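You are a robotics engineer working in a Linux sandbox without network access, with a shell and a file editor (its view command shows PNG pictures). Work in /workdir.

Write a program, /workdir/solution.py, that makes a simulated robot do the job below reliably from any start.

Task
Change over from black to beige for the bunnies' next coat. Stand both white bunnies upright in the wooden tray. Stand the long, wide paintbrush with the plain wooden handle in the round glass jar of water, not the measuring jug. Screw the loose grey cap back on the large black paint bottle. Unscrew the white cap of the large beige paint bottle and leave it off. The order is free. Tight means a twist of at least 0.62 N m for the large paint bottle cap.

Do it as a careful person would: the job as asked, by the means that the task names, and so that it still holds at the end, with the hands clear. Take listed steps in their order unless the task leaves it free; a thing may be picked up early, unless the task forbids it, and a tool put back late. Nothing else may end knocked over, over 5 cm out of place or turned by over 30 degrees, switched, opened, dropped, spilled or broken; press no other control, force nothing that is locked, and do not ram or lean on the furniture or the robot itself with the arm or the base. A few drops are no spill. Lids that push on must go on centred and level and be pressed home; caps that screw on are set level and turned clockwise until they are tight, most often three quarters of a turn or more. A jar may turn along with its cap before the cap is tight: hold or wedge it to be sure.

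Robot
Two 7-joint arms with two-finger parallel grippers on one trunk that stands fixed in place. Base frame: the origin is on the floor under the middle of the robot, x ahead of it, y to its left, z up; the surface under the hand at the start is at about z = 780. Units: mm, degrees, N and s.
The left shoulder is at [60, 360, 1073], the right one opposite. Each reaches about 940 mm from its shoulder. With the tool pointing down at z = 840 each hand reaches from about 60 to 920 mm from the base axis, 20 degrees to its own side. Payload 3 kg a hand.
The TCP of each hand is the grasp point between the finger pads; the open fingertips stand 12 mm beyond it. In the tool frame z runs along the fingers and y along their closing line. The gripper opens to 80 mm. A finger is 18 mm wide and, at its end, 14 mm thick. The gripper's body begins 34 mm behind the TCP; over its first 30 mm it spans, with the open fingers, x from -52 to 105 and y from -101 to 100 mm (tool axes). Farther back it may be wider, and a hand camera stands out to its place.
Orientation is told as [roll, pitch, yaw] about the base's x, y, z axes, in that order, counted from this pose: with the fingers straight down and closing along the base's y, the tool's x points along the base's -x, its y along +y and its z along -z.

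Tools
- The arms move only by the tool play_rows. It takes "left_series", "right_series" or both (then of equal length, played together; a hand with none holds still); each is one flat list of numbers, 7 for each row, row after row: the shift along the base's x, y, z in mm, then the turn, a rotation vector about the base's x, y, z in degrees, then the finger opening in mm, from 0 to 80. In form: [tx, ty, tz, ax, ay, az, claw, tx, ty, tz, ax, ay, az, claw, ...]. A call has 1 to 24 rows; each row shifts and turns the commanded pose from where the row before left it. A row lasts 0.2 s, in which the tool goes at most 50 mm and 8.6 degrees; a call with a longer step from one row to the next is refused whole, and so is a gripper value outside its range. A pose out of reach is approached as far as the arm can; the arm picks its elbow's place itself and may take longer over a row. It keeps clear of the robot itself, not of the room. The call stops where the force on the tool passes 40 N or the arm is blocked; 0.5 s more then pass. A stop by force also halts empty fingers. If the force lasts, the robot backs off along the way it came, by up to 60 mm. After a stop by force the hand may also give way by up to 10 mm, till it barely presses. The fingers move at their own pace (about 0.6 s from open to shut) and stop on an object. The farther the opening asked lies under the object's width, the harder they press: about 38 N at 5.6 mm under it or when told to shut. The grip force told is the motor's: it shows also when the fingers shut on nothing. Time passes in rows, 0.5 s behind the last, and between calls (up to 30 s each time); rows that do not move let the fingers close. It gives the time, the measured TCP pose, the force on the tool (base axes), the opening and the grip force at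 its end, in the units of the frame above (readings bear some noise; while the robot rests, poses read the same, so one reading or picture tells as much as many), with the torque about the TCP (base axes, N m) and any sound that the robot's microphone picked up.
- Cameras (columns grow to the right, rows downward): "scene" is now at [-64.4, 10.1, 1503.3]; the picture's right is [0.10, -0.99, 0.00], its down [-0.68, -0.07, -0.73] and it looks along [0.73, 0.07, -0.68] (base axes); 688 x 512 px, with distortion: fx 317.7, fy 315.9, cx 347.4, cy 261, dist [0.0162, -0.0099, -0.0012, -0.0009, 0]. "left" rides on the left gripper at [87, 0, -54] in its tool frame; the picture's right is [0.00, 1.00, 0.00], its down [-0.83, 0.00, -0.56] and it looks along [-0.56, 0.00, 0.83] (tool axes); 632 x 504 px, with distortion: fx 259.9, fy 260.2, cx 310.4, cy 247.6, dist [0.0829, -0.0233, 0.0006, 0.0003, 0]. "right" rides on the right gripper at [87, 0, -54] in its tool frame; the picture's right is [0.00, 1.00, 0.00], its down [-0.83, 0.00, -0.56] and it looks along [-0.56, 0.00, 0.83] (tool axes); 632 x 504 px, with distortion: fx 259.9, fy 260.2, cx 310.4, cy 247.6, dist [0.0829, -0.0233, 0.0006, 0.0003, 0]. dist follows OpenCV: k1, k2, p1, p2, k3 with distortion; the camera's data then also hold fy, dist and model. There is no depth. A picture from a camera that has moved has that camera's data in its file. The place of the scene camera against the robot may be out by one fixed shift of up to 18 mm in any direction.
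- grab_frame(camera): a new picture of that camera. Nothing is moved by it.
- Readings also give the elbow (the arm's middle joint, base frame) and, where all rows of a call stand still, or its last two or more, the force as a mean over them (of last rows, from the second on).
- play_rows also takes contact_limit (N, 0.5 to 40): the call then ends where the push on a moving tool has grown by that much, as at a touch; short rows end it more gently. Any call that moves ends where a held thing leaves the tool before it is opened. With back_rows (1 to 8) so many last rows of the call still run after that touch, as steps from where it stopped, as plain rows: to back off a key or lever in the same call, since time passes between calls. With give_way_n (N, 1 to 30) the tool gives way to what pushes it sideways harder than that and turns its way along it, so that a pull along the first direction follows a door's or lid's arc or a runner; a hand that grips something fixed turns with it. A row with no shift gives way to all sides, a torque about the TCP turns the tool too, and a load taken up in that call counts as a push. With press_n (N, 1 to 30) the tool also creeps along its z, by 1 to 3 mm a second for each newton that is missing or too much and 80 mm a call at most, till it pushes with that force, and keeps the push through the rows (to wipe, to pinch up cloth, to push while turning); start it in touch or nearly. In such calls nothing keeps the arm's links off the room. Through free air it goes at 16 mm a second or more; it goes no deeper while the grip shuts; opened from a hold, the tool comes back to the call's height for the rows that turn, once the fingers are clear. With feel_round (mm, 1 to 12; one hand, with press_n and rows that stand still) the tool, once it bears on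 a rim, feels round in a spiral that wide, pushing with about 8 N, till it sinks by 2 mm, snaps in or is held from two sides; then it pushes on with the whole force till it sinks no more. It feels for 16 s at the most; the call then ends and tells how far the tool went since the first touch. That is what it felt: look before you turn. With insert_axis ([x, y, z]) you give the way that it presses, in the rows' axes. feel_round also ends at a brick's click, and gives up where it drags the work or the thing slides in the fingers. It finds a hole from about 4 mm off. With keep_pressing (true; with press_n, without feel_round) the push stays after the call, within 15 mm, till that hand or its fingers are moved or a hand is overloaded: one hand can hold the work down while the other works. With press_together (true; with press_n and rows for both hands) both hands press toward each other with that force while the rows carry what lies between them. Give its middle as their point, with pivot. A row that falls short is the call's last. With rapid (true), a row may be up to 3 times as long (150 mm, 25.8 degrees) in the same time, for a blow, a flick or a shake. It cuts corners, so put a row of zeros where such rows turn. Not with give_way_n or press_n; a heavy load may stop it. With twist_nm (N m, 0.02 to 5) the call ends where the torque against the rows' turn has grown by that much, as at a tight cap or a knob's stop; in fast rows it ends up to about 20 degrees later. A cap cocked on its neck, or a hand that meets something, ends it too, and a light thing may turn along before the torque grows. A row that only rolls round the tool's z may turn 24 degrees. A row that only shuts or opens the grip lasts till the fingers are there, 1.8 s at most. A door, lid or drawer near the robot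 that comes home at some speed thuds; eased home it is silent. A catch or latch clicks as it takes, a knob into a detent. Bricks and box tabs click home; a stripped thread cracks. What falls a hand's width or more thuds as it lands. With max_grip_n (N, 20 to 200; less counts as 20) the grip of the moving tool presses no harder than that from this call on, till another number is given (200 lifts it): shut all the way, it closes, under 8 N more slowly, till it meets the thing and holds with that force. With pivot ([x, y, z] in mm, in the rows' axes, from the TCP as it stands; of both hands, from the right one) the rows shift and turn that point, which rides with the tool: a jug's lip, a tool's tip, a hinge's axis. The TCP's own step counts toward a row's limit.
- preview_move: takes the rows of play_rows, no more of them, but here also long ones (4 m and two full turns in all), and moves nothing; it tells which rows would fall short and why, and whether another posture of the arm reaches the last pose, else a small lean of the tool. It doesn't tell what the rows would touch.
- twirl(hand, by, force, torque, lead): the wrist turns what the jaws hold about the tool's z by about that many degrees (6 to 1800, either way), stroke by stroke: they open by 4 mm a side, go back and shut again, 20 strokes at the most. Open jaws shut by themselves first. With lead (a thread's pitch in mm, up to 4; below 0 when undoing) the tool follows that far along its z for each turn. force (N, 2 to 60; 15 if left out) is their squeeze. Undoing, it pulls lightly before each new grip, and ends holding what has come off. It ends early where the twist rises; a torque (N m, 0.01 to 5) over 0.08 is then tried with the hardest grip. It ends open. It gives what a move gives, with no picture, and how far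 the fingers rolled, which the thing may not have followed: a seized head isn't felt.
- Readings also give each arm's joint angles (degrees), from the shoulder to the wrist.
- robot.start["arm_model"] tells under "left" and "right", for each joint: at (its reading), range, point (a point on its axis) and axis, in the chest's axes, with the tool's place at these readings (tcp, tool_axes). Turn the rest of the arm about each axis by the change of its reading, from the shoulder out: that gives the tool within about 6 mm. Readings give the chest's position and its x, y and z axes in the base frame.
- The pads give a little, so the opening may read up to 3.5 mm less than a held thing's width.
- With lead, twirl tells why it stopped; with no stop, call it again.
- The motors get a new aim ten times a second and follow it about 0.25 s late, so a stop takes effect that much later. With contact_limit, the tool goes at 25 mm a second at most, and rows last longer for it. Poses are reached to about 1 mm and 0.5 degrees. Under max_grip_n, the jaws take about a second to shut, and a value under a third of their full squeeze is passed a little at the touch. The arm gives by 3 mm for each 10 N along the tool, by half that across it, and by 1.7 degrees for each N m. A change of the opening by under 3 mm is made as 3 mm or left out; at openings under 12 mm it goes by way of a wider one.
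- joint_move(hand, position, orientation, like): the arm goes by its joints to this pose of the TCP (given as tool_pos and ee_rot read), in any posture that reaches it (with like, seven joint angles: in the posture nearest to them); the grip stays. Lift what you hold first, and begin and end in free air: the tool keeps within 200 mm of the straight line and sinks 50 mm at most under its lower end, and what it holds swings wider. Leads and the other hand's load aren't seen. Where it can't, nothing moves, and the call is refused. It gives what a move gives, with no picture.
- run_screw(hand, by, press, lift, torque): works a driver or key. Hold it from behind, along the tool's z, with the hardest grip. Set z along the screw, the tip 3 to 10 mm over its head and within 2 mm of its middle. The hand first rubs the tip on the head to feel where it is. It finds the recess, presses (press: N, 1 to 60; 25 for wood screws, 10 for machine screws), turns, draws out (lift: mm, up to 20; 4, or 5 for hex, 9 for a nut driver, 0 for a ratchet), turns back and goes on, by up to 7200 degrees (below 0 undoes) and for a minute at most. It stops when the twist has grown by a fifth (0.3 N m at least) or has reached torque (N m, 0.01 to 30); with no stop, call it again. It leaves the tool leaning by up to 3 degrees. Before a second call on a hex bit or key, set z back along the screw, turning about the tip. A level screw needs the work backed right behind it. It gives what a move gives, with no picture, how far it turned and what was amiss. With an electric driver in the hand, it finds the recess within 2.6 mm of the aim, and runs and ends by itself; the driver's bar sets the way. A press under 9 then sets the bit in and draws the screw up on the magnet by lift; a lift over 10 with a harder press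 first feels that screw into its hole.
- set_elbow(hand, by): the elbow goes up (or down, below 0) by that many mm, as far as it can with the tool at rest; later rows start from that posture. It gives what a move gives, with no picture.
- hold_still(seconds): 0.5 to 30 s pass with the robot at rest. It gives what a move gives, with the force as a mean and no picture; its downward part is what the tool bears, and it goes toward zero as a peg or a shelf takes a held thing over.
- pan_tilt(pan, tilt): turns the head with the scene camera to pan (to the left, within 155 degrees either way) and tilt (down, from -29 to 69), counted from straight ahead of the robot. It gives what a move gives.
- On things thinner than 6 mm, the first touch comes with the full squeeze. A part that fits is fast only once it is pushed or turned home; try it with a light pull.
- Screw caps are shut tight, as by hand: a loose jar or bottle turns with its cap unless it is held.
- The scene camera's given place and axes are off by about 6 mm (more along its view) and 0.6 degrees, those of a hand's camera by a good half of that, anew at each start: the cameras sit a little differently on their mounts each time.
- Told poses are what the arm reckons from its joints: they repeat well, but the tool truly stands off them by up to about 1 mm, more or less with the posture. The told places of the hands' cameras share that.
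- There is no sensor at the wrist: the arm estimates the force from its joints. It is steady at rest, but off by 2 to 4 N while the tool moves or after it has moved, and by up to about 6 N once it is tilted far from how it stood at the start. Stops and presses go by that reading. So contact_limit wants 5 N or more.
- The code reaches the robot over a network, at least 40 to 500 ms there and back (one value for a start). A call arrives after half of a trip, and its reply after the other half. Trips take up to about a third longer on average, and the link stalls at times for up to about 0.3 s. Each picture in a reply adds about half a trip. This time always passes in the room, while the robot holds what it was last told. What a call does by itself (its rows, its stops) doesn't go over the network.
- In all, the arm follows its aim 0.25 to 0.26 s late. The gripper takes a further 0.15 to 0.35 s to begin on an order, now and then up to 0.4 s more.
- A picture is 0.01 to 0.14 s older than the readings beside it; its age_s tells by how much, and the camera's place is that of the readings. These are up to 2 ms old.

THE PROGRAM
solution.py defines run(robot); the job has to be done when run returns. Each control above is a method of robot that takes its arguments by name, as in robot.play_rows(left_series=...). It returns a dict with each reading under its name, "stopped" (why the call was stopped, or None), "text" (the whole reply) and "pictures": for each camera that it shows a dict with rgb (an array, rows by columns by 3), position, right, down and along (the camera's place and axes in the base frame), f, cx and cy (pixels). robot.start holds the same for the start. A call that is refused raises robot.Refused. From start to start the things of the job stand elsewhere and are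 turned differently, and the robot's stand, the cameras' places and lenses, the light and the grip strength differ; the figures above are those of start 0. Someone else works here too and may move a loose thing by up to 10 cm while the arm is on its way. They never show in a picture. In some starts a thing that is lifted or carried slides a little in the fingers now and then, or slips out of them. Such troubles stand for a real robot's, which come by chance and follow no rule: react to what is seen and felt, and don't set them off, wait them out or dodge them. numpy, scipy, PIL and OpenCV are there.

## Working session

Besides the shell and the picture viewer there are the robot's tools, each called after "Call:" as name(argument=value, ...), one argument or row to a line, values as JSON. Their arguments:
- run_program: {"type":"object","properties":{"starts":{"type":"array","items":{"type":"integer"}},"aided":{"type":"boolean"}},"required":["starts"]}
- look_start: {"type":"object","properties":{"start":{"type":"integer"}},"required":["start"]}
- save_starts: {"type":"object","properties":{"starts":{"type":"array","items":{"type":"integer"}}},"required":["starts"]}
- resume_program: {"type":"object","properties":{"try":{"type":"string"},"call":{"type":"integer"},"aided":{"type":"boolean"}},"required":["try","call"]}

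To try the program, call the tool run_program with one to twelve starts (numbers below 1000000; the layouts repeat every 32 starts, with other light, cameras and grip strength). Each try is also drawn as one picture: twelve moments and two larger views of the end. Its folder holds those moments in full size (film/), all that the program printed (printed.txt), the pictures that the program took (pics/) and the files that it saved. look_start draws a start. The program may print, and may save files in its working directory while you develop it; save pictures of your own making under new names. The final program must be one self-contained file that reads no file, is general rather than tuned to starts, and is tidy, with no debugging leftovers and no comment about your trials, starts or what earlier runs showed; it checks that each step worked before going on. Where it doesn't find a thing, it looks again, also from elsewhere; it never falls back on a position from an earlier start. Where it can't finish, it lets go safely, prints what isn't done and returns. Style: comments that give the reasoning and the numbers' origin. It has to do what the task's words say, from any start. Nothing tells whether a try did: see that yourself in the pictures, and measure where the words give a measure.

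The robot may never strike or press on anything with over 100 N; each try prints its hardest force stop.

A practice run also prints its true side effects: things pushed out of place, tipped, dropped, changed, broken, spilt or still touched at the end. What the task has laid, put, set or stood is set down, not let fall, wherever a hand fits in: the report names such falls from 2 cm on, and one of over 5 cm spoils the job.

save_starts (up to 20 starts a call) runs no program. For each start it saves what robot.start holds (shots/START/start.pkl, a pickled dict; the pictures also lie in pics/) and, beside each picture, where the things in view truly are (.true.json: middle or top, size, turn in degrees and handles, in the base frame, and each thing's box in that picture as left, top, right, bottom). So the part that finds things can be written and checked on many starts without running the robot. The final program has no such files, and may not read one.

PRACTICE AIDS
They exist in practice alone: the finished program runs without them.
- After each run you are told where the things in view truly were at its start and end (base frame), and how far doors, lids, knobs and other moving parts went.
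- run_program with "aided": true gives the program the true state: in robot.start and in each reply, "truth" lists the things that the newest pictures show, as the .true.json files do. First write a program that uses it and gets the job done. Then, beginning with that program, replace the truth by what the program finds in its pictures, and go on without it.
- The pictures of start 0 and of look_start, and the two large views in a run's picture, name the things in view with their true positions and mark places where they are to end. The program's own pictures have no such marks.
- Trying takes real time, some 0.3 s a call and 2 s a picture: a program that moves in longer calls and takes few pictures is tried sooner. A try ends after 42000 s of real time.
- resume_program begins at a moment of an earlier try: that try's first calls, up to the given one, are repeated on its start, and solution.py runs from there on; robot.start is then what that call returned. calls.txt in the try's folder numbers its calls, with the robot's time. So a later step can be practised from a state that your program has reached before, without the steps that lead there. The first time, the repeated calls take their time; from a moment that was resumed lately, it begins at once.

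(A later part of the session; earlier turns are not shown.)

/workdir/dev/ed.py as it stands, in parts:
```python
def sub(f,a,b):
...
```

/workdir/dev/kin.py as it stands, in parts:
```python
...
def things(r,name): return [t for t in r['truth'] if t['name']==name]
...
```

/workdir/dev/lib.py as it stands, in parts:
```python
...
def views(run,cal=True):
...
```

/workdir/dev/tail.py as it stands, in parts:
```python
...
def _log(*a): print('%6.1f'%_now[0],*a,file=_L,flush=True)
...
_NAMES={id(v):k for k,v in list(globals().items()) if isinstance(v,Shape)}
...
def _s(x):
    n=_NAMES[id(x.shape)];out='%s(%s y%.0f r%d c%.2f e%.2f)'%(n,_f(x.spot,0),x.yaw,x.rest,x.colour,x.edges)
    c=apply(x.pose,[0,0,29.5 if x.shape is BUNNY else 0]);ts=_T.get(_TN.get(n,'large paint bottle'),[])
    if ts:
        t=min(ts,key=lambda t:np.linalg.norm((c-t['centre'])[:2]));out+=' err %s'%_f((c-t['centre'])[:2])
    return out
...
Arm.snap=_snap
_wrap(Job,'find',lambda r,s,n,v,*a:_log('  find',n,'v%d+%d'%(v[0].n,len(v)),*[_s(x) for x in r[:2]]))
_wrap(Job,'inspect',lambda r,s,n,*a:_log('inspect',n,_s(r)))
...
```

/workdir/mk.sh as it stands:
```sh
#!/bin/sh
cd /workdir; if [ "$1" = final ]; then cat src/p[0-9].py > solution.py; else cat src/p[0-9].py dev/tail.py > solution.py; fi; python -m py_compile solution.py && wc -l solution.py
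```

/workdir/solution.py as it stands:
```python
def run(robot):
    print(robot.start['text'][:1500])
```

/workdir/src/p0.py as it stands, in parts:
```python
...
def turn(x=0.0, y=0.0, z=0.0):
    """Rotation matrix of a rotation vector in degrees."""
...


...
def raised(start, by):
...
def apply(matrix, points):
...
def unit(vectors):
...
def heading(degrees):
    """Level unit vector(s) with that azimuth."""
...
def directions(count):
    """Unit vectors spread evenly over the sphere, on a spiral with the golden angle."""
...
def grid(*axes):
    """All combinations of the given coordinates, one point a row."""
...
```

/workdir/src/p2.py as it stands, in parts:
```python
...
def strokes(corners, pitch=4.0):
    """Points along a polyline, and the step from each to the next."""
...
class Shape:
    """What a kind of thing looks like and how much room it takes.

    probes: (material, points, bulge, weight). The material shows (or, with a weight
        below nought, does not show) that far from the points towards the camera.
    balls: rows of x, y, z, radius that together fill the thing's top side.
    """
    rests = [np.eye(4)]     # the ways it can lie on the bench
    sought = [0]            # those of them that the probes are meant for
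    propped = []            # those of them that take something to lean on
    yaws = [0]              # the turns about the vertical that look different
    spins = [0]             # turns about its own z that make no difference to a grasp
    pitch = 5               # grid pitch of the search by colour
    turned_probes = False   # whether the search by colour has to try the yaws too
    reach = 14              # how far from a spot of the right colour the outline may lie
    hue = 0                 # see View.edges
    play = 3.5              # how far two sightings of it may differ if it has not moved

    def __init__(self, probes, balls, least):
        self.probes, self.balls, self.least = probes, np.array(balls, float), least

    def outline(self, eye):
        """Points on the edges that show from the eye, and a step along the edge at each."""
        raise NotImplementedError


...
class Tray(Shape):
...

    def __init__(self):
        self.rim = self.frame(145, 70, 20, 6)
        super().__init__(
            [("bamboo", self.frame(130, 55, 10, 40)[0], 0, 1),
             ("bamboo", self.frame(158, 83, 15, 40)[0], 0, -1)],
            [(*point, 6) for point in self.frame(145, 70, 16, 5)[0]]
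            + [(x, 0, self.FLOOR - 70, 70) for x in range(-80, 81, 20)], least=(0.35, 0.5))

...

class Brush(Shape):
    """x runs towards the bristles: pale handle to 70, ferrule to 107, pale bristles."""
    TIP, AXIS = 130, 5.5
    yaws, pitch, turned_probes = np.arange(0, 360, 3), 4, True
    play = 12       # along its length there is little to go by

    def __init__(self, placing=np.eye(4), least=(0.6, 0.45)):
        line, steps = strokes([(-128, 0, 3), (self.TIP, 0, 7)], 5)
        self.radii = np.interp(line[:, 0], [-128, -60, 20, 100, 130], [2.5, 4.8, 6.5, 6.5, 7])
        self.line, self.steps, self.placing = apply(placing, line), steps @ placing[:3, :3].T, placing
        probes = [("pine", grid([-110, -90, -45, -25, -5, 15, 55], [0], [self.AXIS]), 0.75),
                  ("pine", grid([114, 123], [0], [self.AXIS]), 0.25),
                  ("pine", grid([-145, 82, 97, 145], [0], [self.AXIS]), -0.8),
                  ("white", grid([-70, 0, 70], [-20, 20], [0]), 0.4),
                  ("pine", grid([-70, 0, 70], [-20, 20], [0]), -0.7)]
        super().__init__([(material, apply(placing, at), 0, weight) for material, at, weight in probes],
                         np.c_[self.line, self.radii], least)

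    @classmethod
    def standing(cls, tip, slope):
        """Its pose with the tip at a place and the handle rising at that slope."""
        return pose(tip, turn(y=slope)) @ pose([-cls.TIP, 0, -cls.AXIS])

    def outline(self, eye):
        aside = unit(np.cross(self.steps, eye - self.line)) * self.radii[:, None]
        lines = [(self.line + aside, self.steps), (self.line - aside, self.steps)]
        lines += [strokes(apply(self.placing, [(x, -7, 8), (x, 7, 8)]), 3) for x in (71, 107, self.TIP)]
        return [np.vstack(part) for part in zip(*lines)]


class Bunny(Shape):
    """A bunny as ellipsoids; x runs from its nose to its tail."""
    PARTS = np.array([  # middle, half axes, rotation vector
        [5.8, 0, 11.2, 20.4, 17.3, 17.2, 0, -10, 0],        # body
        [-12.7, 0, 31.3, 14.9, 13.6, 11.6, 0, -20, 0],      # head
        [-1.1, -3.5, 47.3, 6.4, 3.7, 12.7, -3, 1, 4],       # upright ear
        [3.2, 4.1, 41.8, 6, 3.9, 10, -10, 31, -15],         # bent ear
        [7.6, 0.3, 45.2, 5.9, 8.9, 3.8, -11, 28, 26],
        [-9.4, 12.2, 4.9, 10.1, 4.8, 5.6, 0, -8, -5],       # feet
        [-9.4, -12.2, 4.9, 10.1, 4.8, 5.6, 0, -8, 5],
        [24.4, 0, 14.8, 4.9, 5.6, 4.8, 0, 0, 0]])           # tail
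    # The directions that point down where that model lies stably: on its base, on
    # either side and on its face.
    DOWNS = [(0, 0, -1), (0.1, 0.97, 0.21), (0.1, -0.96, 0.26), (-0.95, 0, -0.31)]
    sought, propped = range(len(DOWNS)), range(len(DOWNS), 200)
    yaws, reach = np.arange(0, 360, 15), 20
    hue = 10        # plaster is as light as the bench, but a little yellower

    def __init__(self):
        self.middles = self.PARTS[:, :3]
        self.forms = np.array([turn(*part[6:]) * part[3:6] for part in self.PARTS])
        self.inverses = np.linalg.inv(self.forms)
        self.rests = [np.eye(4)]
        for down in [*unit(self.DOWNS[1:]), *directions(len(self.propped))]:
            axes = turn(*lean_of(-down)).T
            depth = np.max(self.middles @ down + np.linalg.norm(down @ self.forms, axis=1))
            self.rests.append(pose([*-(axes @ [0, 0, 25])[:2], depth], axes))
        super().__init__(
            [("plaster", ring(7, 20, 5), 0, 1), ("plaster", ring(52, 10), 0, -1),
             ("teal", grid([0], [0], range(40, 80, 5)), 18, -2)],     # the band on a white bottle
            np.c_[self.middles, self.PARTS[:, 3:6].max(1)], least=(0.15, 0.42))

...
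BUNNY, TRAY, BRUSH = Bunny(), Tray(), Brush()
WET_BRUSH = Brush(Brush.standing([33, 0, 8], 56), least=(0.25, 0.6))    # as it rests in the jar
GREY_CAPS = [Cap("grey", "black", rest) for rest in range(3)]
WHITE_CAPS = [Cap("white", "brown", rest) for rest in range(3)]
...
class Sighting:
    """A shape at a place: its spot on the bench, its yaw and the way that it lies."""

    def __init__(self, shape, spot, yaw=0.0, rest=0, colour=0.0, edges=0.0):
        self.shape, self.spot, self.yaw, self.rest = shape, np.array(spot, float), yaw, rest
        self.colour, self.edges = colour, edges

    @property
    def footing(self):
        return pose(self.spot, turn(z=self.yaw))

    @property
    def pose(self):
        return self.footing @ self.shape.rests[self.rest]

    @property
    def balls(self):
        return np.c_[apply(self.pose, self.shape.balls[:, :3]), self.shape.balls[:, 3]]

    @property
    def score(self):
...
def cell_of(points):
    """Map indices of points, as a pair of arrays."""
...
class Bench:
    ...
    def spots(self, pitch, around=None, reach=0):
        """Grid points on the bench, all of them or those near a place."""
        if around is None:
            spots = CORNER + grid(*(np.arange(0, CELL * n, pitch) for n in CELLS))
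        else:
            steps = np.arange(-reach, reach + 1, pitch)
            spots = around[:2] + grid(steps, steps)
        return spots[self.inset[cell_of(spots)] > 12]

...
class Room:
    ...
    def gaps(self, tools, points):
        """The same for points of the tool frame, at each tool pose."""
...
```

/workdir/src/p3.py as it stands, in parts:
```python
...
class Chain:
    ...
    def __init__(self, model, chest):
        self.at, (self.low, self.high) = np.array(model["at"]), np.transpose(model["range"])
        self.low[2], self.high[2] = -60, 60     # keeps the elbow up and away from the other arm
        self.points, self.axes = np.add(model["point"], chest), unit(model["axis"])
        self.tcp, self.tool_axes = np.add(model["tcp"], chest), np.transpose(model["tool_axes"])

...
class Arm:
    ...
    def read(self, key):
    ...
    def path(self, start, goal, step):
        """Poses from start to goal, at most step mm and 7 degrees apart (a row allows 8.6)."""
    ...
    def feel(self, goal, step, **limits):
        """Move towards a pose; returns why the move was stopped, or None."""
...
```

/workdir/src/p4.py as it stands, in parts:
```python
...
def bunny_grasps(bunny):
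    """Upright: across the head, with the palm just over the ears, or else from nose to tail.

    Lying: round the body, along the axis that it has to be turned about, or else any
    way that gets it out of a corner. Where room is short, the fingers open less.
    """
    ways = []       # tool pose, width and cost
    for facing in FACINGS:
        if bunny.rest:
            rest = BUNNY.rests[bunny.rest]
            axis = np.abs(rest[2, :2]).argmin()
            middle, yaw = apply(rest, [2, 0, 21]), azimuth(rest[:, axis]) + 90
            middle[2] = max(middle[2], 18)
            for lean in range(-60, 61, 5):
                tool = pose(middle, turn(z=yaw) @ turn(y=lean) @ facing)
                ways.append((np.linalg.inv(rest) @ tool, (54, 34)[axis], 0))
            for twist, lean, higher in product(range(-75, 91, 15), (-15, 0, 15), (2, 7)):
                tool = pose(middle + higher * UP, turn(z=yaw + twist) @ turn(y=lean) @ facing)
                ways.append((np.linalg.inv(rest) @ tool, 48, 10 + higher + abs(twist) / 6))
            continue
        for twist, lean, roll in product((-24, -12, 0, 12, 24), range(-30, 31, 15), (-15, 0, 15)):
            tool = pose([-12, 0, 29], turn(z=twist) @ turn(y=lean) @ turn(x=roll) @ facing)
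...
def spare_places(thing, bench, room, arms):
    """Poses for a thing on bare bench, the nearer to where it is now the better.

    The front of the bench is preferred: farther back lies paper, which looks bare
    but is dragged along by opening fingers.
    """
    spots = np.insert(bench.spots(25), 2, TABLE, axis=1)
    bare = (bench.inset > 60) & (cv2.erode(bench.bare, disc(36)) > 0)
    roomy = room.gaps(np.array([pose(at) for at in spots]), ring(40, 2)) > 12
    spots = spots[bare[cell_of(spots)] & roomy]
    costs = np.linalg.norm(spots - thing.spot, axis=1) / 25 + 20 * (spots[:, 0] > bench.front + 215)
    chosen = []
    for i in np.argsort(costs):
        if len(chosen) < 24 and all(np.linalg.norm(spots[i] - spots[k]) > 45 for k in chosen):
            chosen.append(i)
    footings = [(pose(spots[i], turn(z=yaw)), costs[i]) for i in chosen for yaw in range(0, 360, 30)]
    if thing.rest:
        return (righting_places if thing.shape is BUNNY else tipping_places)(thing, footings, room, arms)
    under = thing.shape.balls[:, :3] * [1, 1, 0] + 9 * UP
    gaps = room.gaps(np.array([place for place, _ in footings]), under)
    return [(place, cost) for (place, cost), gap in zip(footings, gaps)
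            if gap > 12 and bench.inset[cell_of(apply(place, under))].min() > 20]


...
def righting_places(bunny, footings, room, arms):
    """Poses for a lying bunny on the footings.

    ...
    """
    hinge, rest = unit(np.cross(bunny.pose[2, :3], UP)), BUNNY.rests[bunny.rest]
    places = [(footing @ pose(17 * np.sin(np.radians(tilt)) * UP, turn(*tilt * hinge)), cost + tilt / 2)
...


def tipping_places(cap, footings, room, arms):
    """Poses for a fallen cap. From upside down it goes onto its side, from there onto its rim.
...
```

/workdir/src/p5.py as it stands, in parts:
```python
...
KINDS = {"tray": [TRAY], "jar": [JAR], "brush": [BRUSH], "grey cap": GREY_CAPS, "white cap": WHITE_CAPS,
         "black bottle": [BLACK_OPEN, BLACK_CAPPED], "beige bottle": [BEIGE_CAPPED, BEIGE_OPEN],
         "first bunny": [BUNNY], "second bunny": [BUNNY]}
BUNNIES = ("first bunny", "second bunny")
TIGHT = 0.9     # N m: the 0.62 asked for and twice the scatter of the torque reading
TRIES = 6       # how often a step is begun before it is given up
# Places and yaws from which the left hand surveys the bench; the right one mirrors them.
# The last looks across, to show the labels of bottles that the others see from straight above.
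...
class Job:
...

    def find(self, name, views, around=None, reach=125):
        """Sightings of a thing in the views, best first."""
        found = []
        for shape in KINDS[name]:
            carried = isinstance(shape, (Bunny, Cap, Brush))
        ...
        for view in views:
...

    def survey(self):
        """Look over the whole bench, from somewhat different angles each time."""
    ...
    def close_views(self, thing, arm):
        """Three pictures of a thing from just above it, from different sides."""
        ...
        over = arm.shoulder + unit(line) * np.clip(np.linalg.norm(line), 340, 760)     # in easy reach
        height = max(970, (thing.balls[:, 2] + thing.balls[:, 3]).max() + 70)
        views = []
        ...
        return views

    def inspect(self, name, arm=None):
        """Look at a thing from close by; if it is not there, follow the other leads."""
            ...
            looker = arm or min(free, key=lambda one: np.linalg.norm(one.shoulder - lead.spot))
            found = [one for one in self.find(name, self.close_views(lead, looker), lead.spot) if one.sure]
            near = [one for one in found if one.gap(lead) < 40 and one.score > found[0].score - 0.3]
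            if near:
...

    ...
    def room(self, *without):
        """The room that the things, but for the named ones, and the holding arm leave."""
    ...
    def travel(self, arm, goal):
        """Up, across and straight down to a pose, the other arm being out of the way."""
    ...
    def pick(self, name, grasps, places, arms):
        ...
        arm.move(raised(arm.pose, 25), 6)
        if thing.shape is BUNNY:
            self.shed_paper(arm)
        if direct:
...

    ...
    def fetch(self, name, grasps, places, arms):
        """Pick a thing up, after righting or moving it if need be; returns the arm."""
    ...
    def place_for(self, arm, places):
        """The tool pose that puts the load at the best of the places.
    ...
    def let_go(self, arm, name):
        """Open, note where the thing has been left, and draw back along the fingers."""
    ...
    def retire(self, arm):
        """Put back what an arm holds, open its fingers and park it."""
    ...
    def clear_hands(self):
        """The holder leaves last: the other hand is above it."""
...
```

```bash
cd /workdir && cp -r src dev/src_before_propped && python - <<'E'
import sys; sys.path.insert(0,'dev')
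from ed import sub
sub('src/p3.py','''        self.low[2], self.high[2] = -60, 60     # keeps the elbow up and away from the other arm
''','''        self.low[2], self.high[2] = -60, 60     # keeps the elbow up and away from the other arm
        self.low[3] = 30                        # with its offset elbow the arm is longest at 27
''')
sub('src/p2.py','''        """Grid points on the bench, all of them or those near a place."""''','''        """Grid points behind the bench's front edge, all of them or those near a place."""''')
sub('src/p2.py','''        return spots[self.inset[cell_of(spots)] > 12]''','''        return spots[spots[:, 0] > self.front]''')
sub('src/p2.py','''    propped = []            # those of them that take something to lean on
''','')
sub('src/p2.py','''    sought, propped = range(len(DOWNS)), range(len(DOWNS), 200)
''','')
sub('src/p2.py','''    # either side and on its face.
''','''    # either side and on its face. Propped on something, it can lie any way round.
''')
sub('src/p2.py','''    def __init__(self):
        self.middles = self.PARTS[:, :3]
''','''    def __init__(self, propped=False):
        self.middles = self.PARTS[:, :3]
''')
sub('src/p2.py','''        for down in [*unit(self.DOWNS[1:]), *directions(len(self.propped))]:
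''','''        for down in directions(200) if propped else unit(self.DOWNS[1:]):
''')
sub('src/p2.py','''            self.rests.append(pose([*-(axes @ [0, 0, 25])[:2], depth], axes))
''','''            self.rests.append(pose([*-(axes @ [0, 0, 25])[:2], depth], axes))
        self.sought = range(len(self.rests))
''')
# brush
a=open('src/p2.py').read()
i,j=a.index('class Brush(Shape):'),a.index('class Bunny(Shape):')
open('src/p2.py','w').write(a[:i]+'''class Brush(Shape):
    """x runs towards the bristles: pale handle to 70, ferrule to 107, pale bristles."""
    TIP, AXIS = 130, 5.5
    yaws, pitch, turned_probes = np.arange(0, 360, 3), 4, True
    play = 12       # along its length there is little to go by

    def __init__(self, rest=None, least=(0.6, 0.45)):
        if rest is not None:
            self.rests, self.sought = [np.eye(4), rest], [1]
        self.line, self.steps = strokes([(-128, 0, 3), (self.TIP, 0, 7)], 5)
        self.radii = np.interp(self.line[:, 0], [-128, -60, 20, 100, 130], [2.5, 4.8, 6.5, 6.5, 7])
        probes = [("pine", grid([-110, -90, -45, -25, -5, 15, 55], [0], [self.AXIS]), 0.75),
                  ("pine", grid([114, 123], [0], [self.AXIS]), 0.25),
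                  ("pine", grid([-145, 82, 97, 145], [0], [self.AXIS]), -0.8),
                  ("white", grid([-70, 0, 70], [-20, 20], [0]), 0.4),
                  ("pine", grid([-70, 0, 70], [-20, 20], [0]), -0.7)]
        super().__init__([(material, apply(self.rests[-1], at), 0, weight) for material, at, weight in probes],
                         np.c_[self.line, self.radii], least)

    @classmethod
    def standing(cls, tip, slope):
        """Its pose with the tip at a place and the handle rising at that slope."""
        return pose(tip, turn(y=slope)) @ pose([-cls.TIP, 0, -cls.AXIS])

    def outline(self, eye):
        aside = unit(np.cross(self.steps, eye - self.line)) * self.radii[:, None]
        lines = [(self.line + aside, self.steps), (self.line - aside, self.steps)]
        lines += [strokes([(x, -7, 8), (x, 7, 8)], 3) for x in (71, 107, self.TIP)]
        return [np.vstack(part) for part in zip(*lines)]


'''+a[j:])
sub('src/p2.py','''GREY_CAPS = [''','''PROPPED_BUNNY = Bunny(propped=True)
# Either end of the brush may lie on something, or all of it across the cups or the jar.
PROPPED_BRUSHES = [Brush(pose(abs(rise) * UP, turn(y=np.degrees(np.arcsin(rise / Brush.TIP)))))
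                   for rise in range(-96, 97, 6) if rise] + [Brush(pose(top * UP)) for top in (36, 95)]
GREY_CAPS = [''')
sub('src/p4.py','''            rest = BUNNY.rests[bunny.rest]
''','''            rest = bunny.shape.rests[bunny.rest]
''')
sub('src/p4.py','''            middle[2] = max(middle[2], 18)
''','''            middle[2] = max(middle[2], 18, bunny.top - bunny.spot[2] - 31)      # fingertips, palm
''')
sub('src/p4.py','''UP)), BUNNY.rests[bunny.rest]''','''UP)), bunny.shape.rests[bunny.rest]''')
sub('src/p4.py','''    if thing.rest:
        return (righting_places if thing.shape is BUNNY else tipping_places)(thing, footings, room, arms)
''','''    if thing.rest and isinstance(thing.shape, Bunny):
        return righting_places(thing, footings, room, arms)
    if thing.rest and isinstance(thing.shape, Cap):
        return tipping_places(thing, footings, room, arms)
''')
sub('src/p2.py','''    @property
    def score(self):''','''    @property
    def top(self):
        return self.balls[:, 2:].sum(1).max()

    @property
    def score(self):''')
sub('src/p5.py','''(thing.balls[:, 2] + thing.balls[:, 3]).max() + 70)''','''thing.top + 70)''')
sub('src/p5.py','''        if thing.shape is BUNNY:
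            self.shed''','''        if name in BUNNIES:
            self.shed''')
sub('src/p5.py','''BUNNIES = ("first bunny", "second bunny")
''','''BUNNIES = ("first bunny", "second bunny")
# What a dropped thing may look like when it has come to lean on another.
PROPPED = {"brush": PROPPED_BRUSHES, **dict.fromkeys(BUNNIES, [PROPPED_BUNNY])}
''')
sub('src/p5.py','''    def find(self, name, views, around=None, reach=125):
        """Sightings of a thing in the views, best first."""
        found = []
        for shape in KINDS[name]:''','''    def find(self, name, views, around=None, reach=125, kinds=KINDS):
        """Sightings of a thing in the views, best first."""
        found = []
        for shape in kinds.get(name, []):''')
sub('src/p5.py','''            found = [one for one in self.find(name, self.close_views(lead, looker), lead.spot) if one.sure]
''','''            found = self.make_out(name, self.close_views(lead, looker), lead.spot)
''')
sub('src/p5.py','''    def inspect(self, name, arm=None):''','''    def make_out(self, name, views, around):
        """Sure sightings in close views. If none fits well, a propped one may fit clearly better."""
        found = [one for one in self.find(name, views, around) if one.sure]
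        fit = max((one.edges for one in found), default=0.4)
        if fit < 0.6:
            found = [one for one in self.find(name, views, around, kinds=PROPPED)
                     if one.sure and one.edges > fit + 0.1] + found
        return found

    def inspect(self, name, arm=None):''')
sub('dev/tail.py',"_TN={","_NAMES.update({id(c):'BRUSH' for c in PROPPED_BRUSHES});_NAMES[id(PROPPED_BUNNY)]='BUNNY'\n_TN={")
sub('dev/tail.py',"29.5 if x.shape is BUNNY else 0","29.5 if n=='BUNNY' else 0")
sub('dev/tail.py',"lambda r,s,n,v,*a:_log('  find'","lambda r,s,n,v,*a,**k:_log('  find'")
E
cat dev/inject_cap.py; grep -h "inspect brush" runs/02[1-7]*/log.txt runs/03[016]*/log.txt | sed -e 's/.* c\([0-9.]*\) e\([0-9.]*\).*/\2 \1/' | sort -n | awk 'NR%6==1 || NR<8'
```

```text
_MAXT,_MAXS=8,2500
_real=_run
def _run(robot):
    if not any(t['name']=='rinse jar' and round(t['centre'][0]) in (279,400,566) for t in robot.start['truth']): return _real(robot)
    job=Job(robot);job.survey()
    def tip(name,angle):
        th=job.things[name];room=job.room(name)
        up=Sighting(KINDS[name][0],th.spot)
        places=[(f@Cap.tipped(a),c) for f,c in spare_places(up,job.bench,room,job.arms) for a in([90] if angle==90 else [165,155])]
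        b=best_transfer(choices(job.arms,th,[Grasp(np.linalg.inv(Cap.tipped(90))@pose([-5,0,29],turn(y=l)@f),72,51,0) for f in FACINGS for l in(-54,-48,-42,-36)] if th.rest else [Grasp(pose([0,0,16+abs(l)/15],turn(y=l)@f),72,51,0) for f in FACINGS for l in(-54,-48,48,54)],room),places,room);arm=b.arm
        if arm is None: return _log('NO TIP',name,angle)
        arm.grip(72);job.travel(arm,b.tool@BACK);arm.move(b.tool,5,contact_limit=8);w=arm.grip(0);job.things.pop(name)
        arm.load=Load(th.shape,b.tool@np.linalg.inv(b.grasp.pose),arm.pose,w,72);arm.move(raised(arm.pose,25),6)
        tool=job.place_for(arm,places);job.travel(arm,raised(tool,32));job.lower(arm,tool,30);job.let_go(arm,name)
        t=job.things[name];job.things[name]=Sighting(KINDS[name][t.rest],t.spot,t.yaw,t.rest)
    def look(name):
        t=job.things[name];arm=min(job.arms,key=lambda a:np.linalg.norm(a.shoulder-t.spot))
        f=job.find(name,job.close_views(t,arm),t.spot);_log('LOOK',name,t.rest,*map(_s,f[:3]))
        job.survey()
        job.things[name]=f[0] if f and f[0].rest==t.rest and f[0].gap(t)<40 else t
    job.open_beige();job.cap_fell=job.things['beige bottle'].spot
    for name in('white cap','grey cap'):
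        try:
            job.leads.setdefault(name,[])
            if name=='white cap': look(name)
            tip(name,90);look(name);tip(name,180);look(name)
            job.upright_cap(name)
        except Trouble as e:
            print(name,e);job.survey()
    job.clear_hands()
0.69 1.11
0.69 1.14
0.69 1.18
0.69 1.20
0.69 1.20
0.71 1.20
0.71 1.21
0.74 1.22
0.77 0.99
0.79 1.17
0.80 1.21
0.81 1.20
0.83 1.19
0.83 1.23
0.86 1.12
0.87 1.21
0.89 0.99
```

```bash
cd /workdir && cat > dev/inject_prop.py <<'E'

_MAXT,_MAXS=10,2500
_real=_run
class _P:
    def __init__(s,r,st): s.r,s.start=r,st
    def __getattr__(s,k): return getattr(s.r,k)
def _run(robot):
    rng=np.random.default_rng(int(abs(sum(robot.start['left_tool_pos'])*10+robot.start['pictures']['left']['f']*100)))
    job=Job(robot);job.survey()
    try:
        tray=job.inspect('tray')
        for name,x in zip(BUNNIES,(-70,70)):
            job.inspect(name)
            at=apply(tray.pose,[x,0,0]);n=tray.pose[:3,1]*np.sign(tray.pose[0,1]);at=at+n*(70+rng.uniform(-20,14))+rng.uniform(28,40)*UP
            tilt=turn(*rng.uniform(20,40)*heading(rng.uniform(0,360)))
            places=[(pose(at+8*UP,turn(z=y)@tilt),rng.uniform(0,8)) for y in range(0,360,30)]
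            arm=job.fetch(name,bunny_grasps,lambda:places,job.arms)
            job.travel(arm,job.place_for(arm,places));job.let_go(arm,name);job.retire(arm)
        jar=job.inspect('jar');b=job.inspect('brush');mode=rng.integers(5)
        spot,r,h=[(jar.spot,38,97),(job.things['grey cap'].spot,24,25),(b.spot+[100,25,0],30,39),(jar.spot,38,97),(jar.spot,38,97)][mode]
        places=[];d=rng.uniform(150,235);up=rng.choice([1,-1]);s=np.degrees(np.arcsin(h/d))
        for w in (range(150,211,10) if mode==2 else range(0,360,15)):
            foot=spot+(r+d*np.cos(np.radians(s)))*heading(w)
            if foot[0]<job.bench.front+40: continue
            P=pose(foot+5*UP,turn(z=w)@turn(y=s))@pose([-130,0,0],turn(z=0 if up>0 else 180))
            if mode==3: P=pose(spot+100*UP,turn(z=w))@pose([-20,0,0])
            if job.room('brush','jar','grey cap').gaps(P[None],BRUSH.line+8*UP)[0] or mode==2: places.append((P,0))
        print('brush mode',mode,'slope %.0f'%(s*up))
        arm=job.fetch('brush',brush_grasps,lambda:places,job.arms);t=job.place_for(arm,places)
        job.travel(arm,raised(t,25));arm.feel(t,2,contact_limit=6);job.let_go(arm,'brush');job.things.pop('brush')
    except Trouble as e: print('inject:',e)
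    job.clear_hands();_log('INJECTED')
    Job.close_black=Job.open_beige=lambda s:True
    _real(_P(robot,{**robot.start,**robot.hold_still(seconds=0.5)}))
E
./mk.sh && cat dev/inject_prop.py >> solution.py
```

```text
1779 solution.py
```

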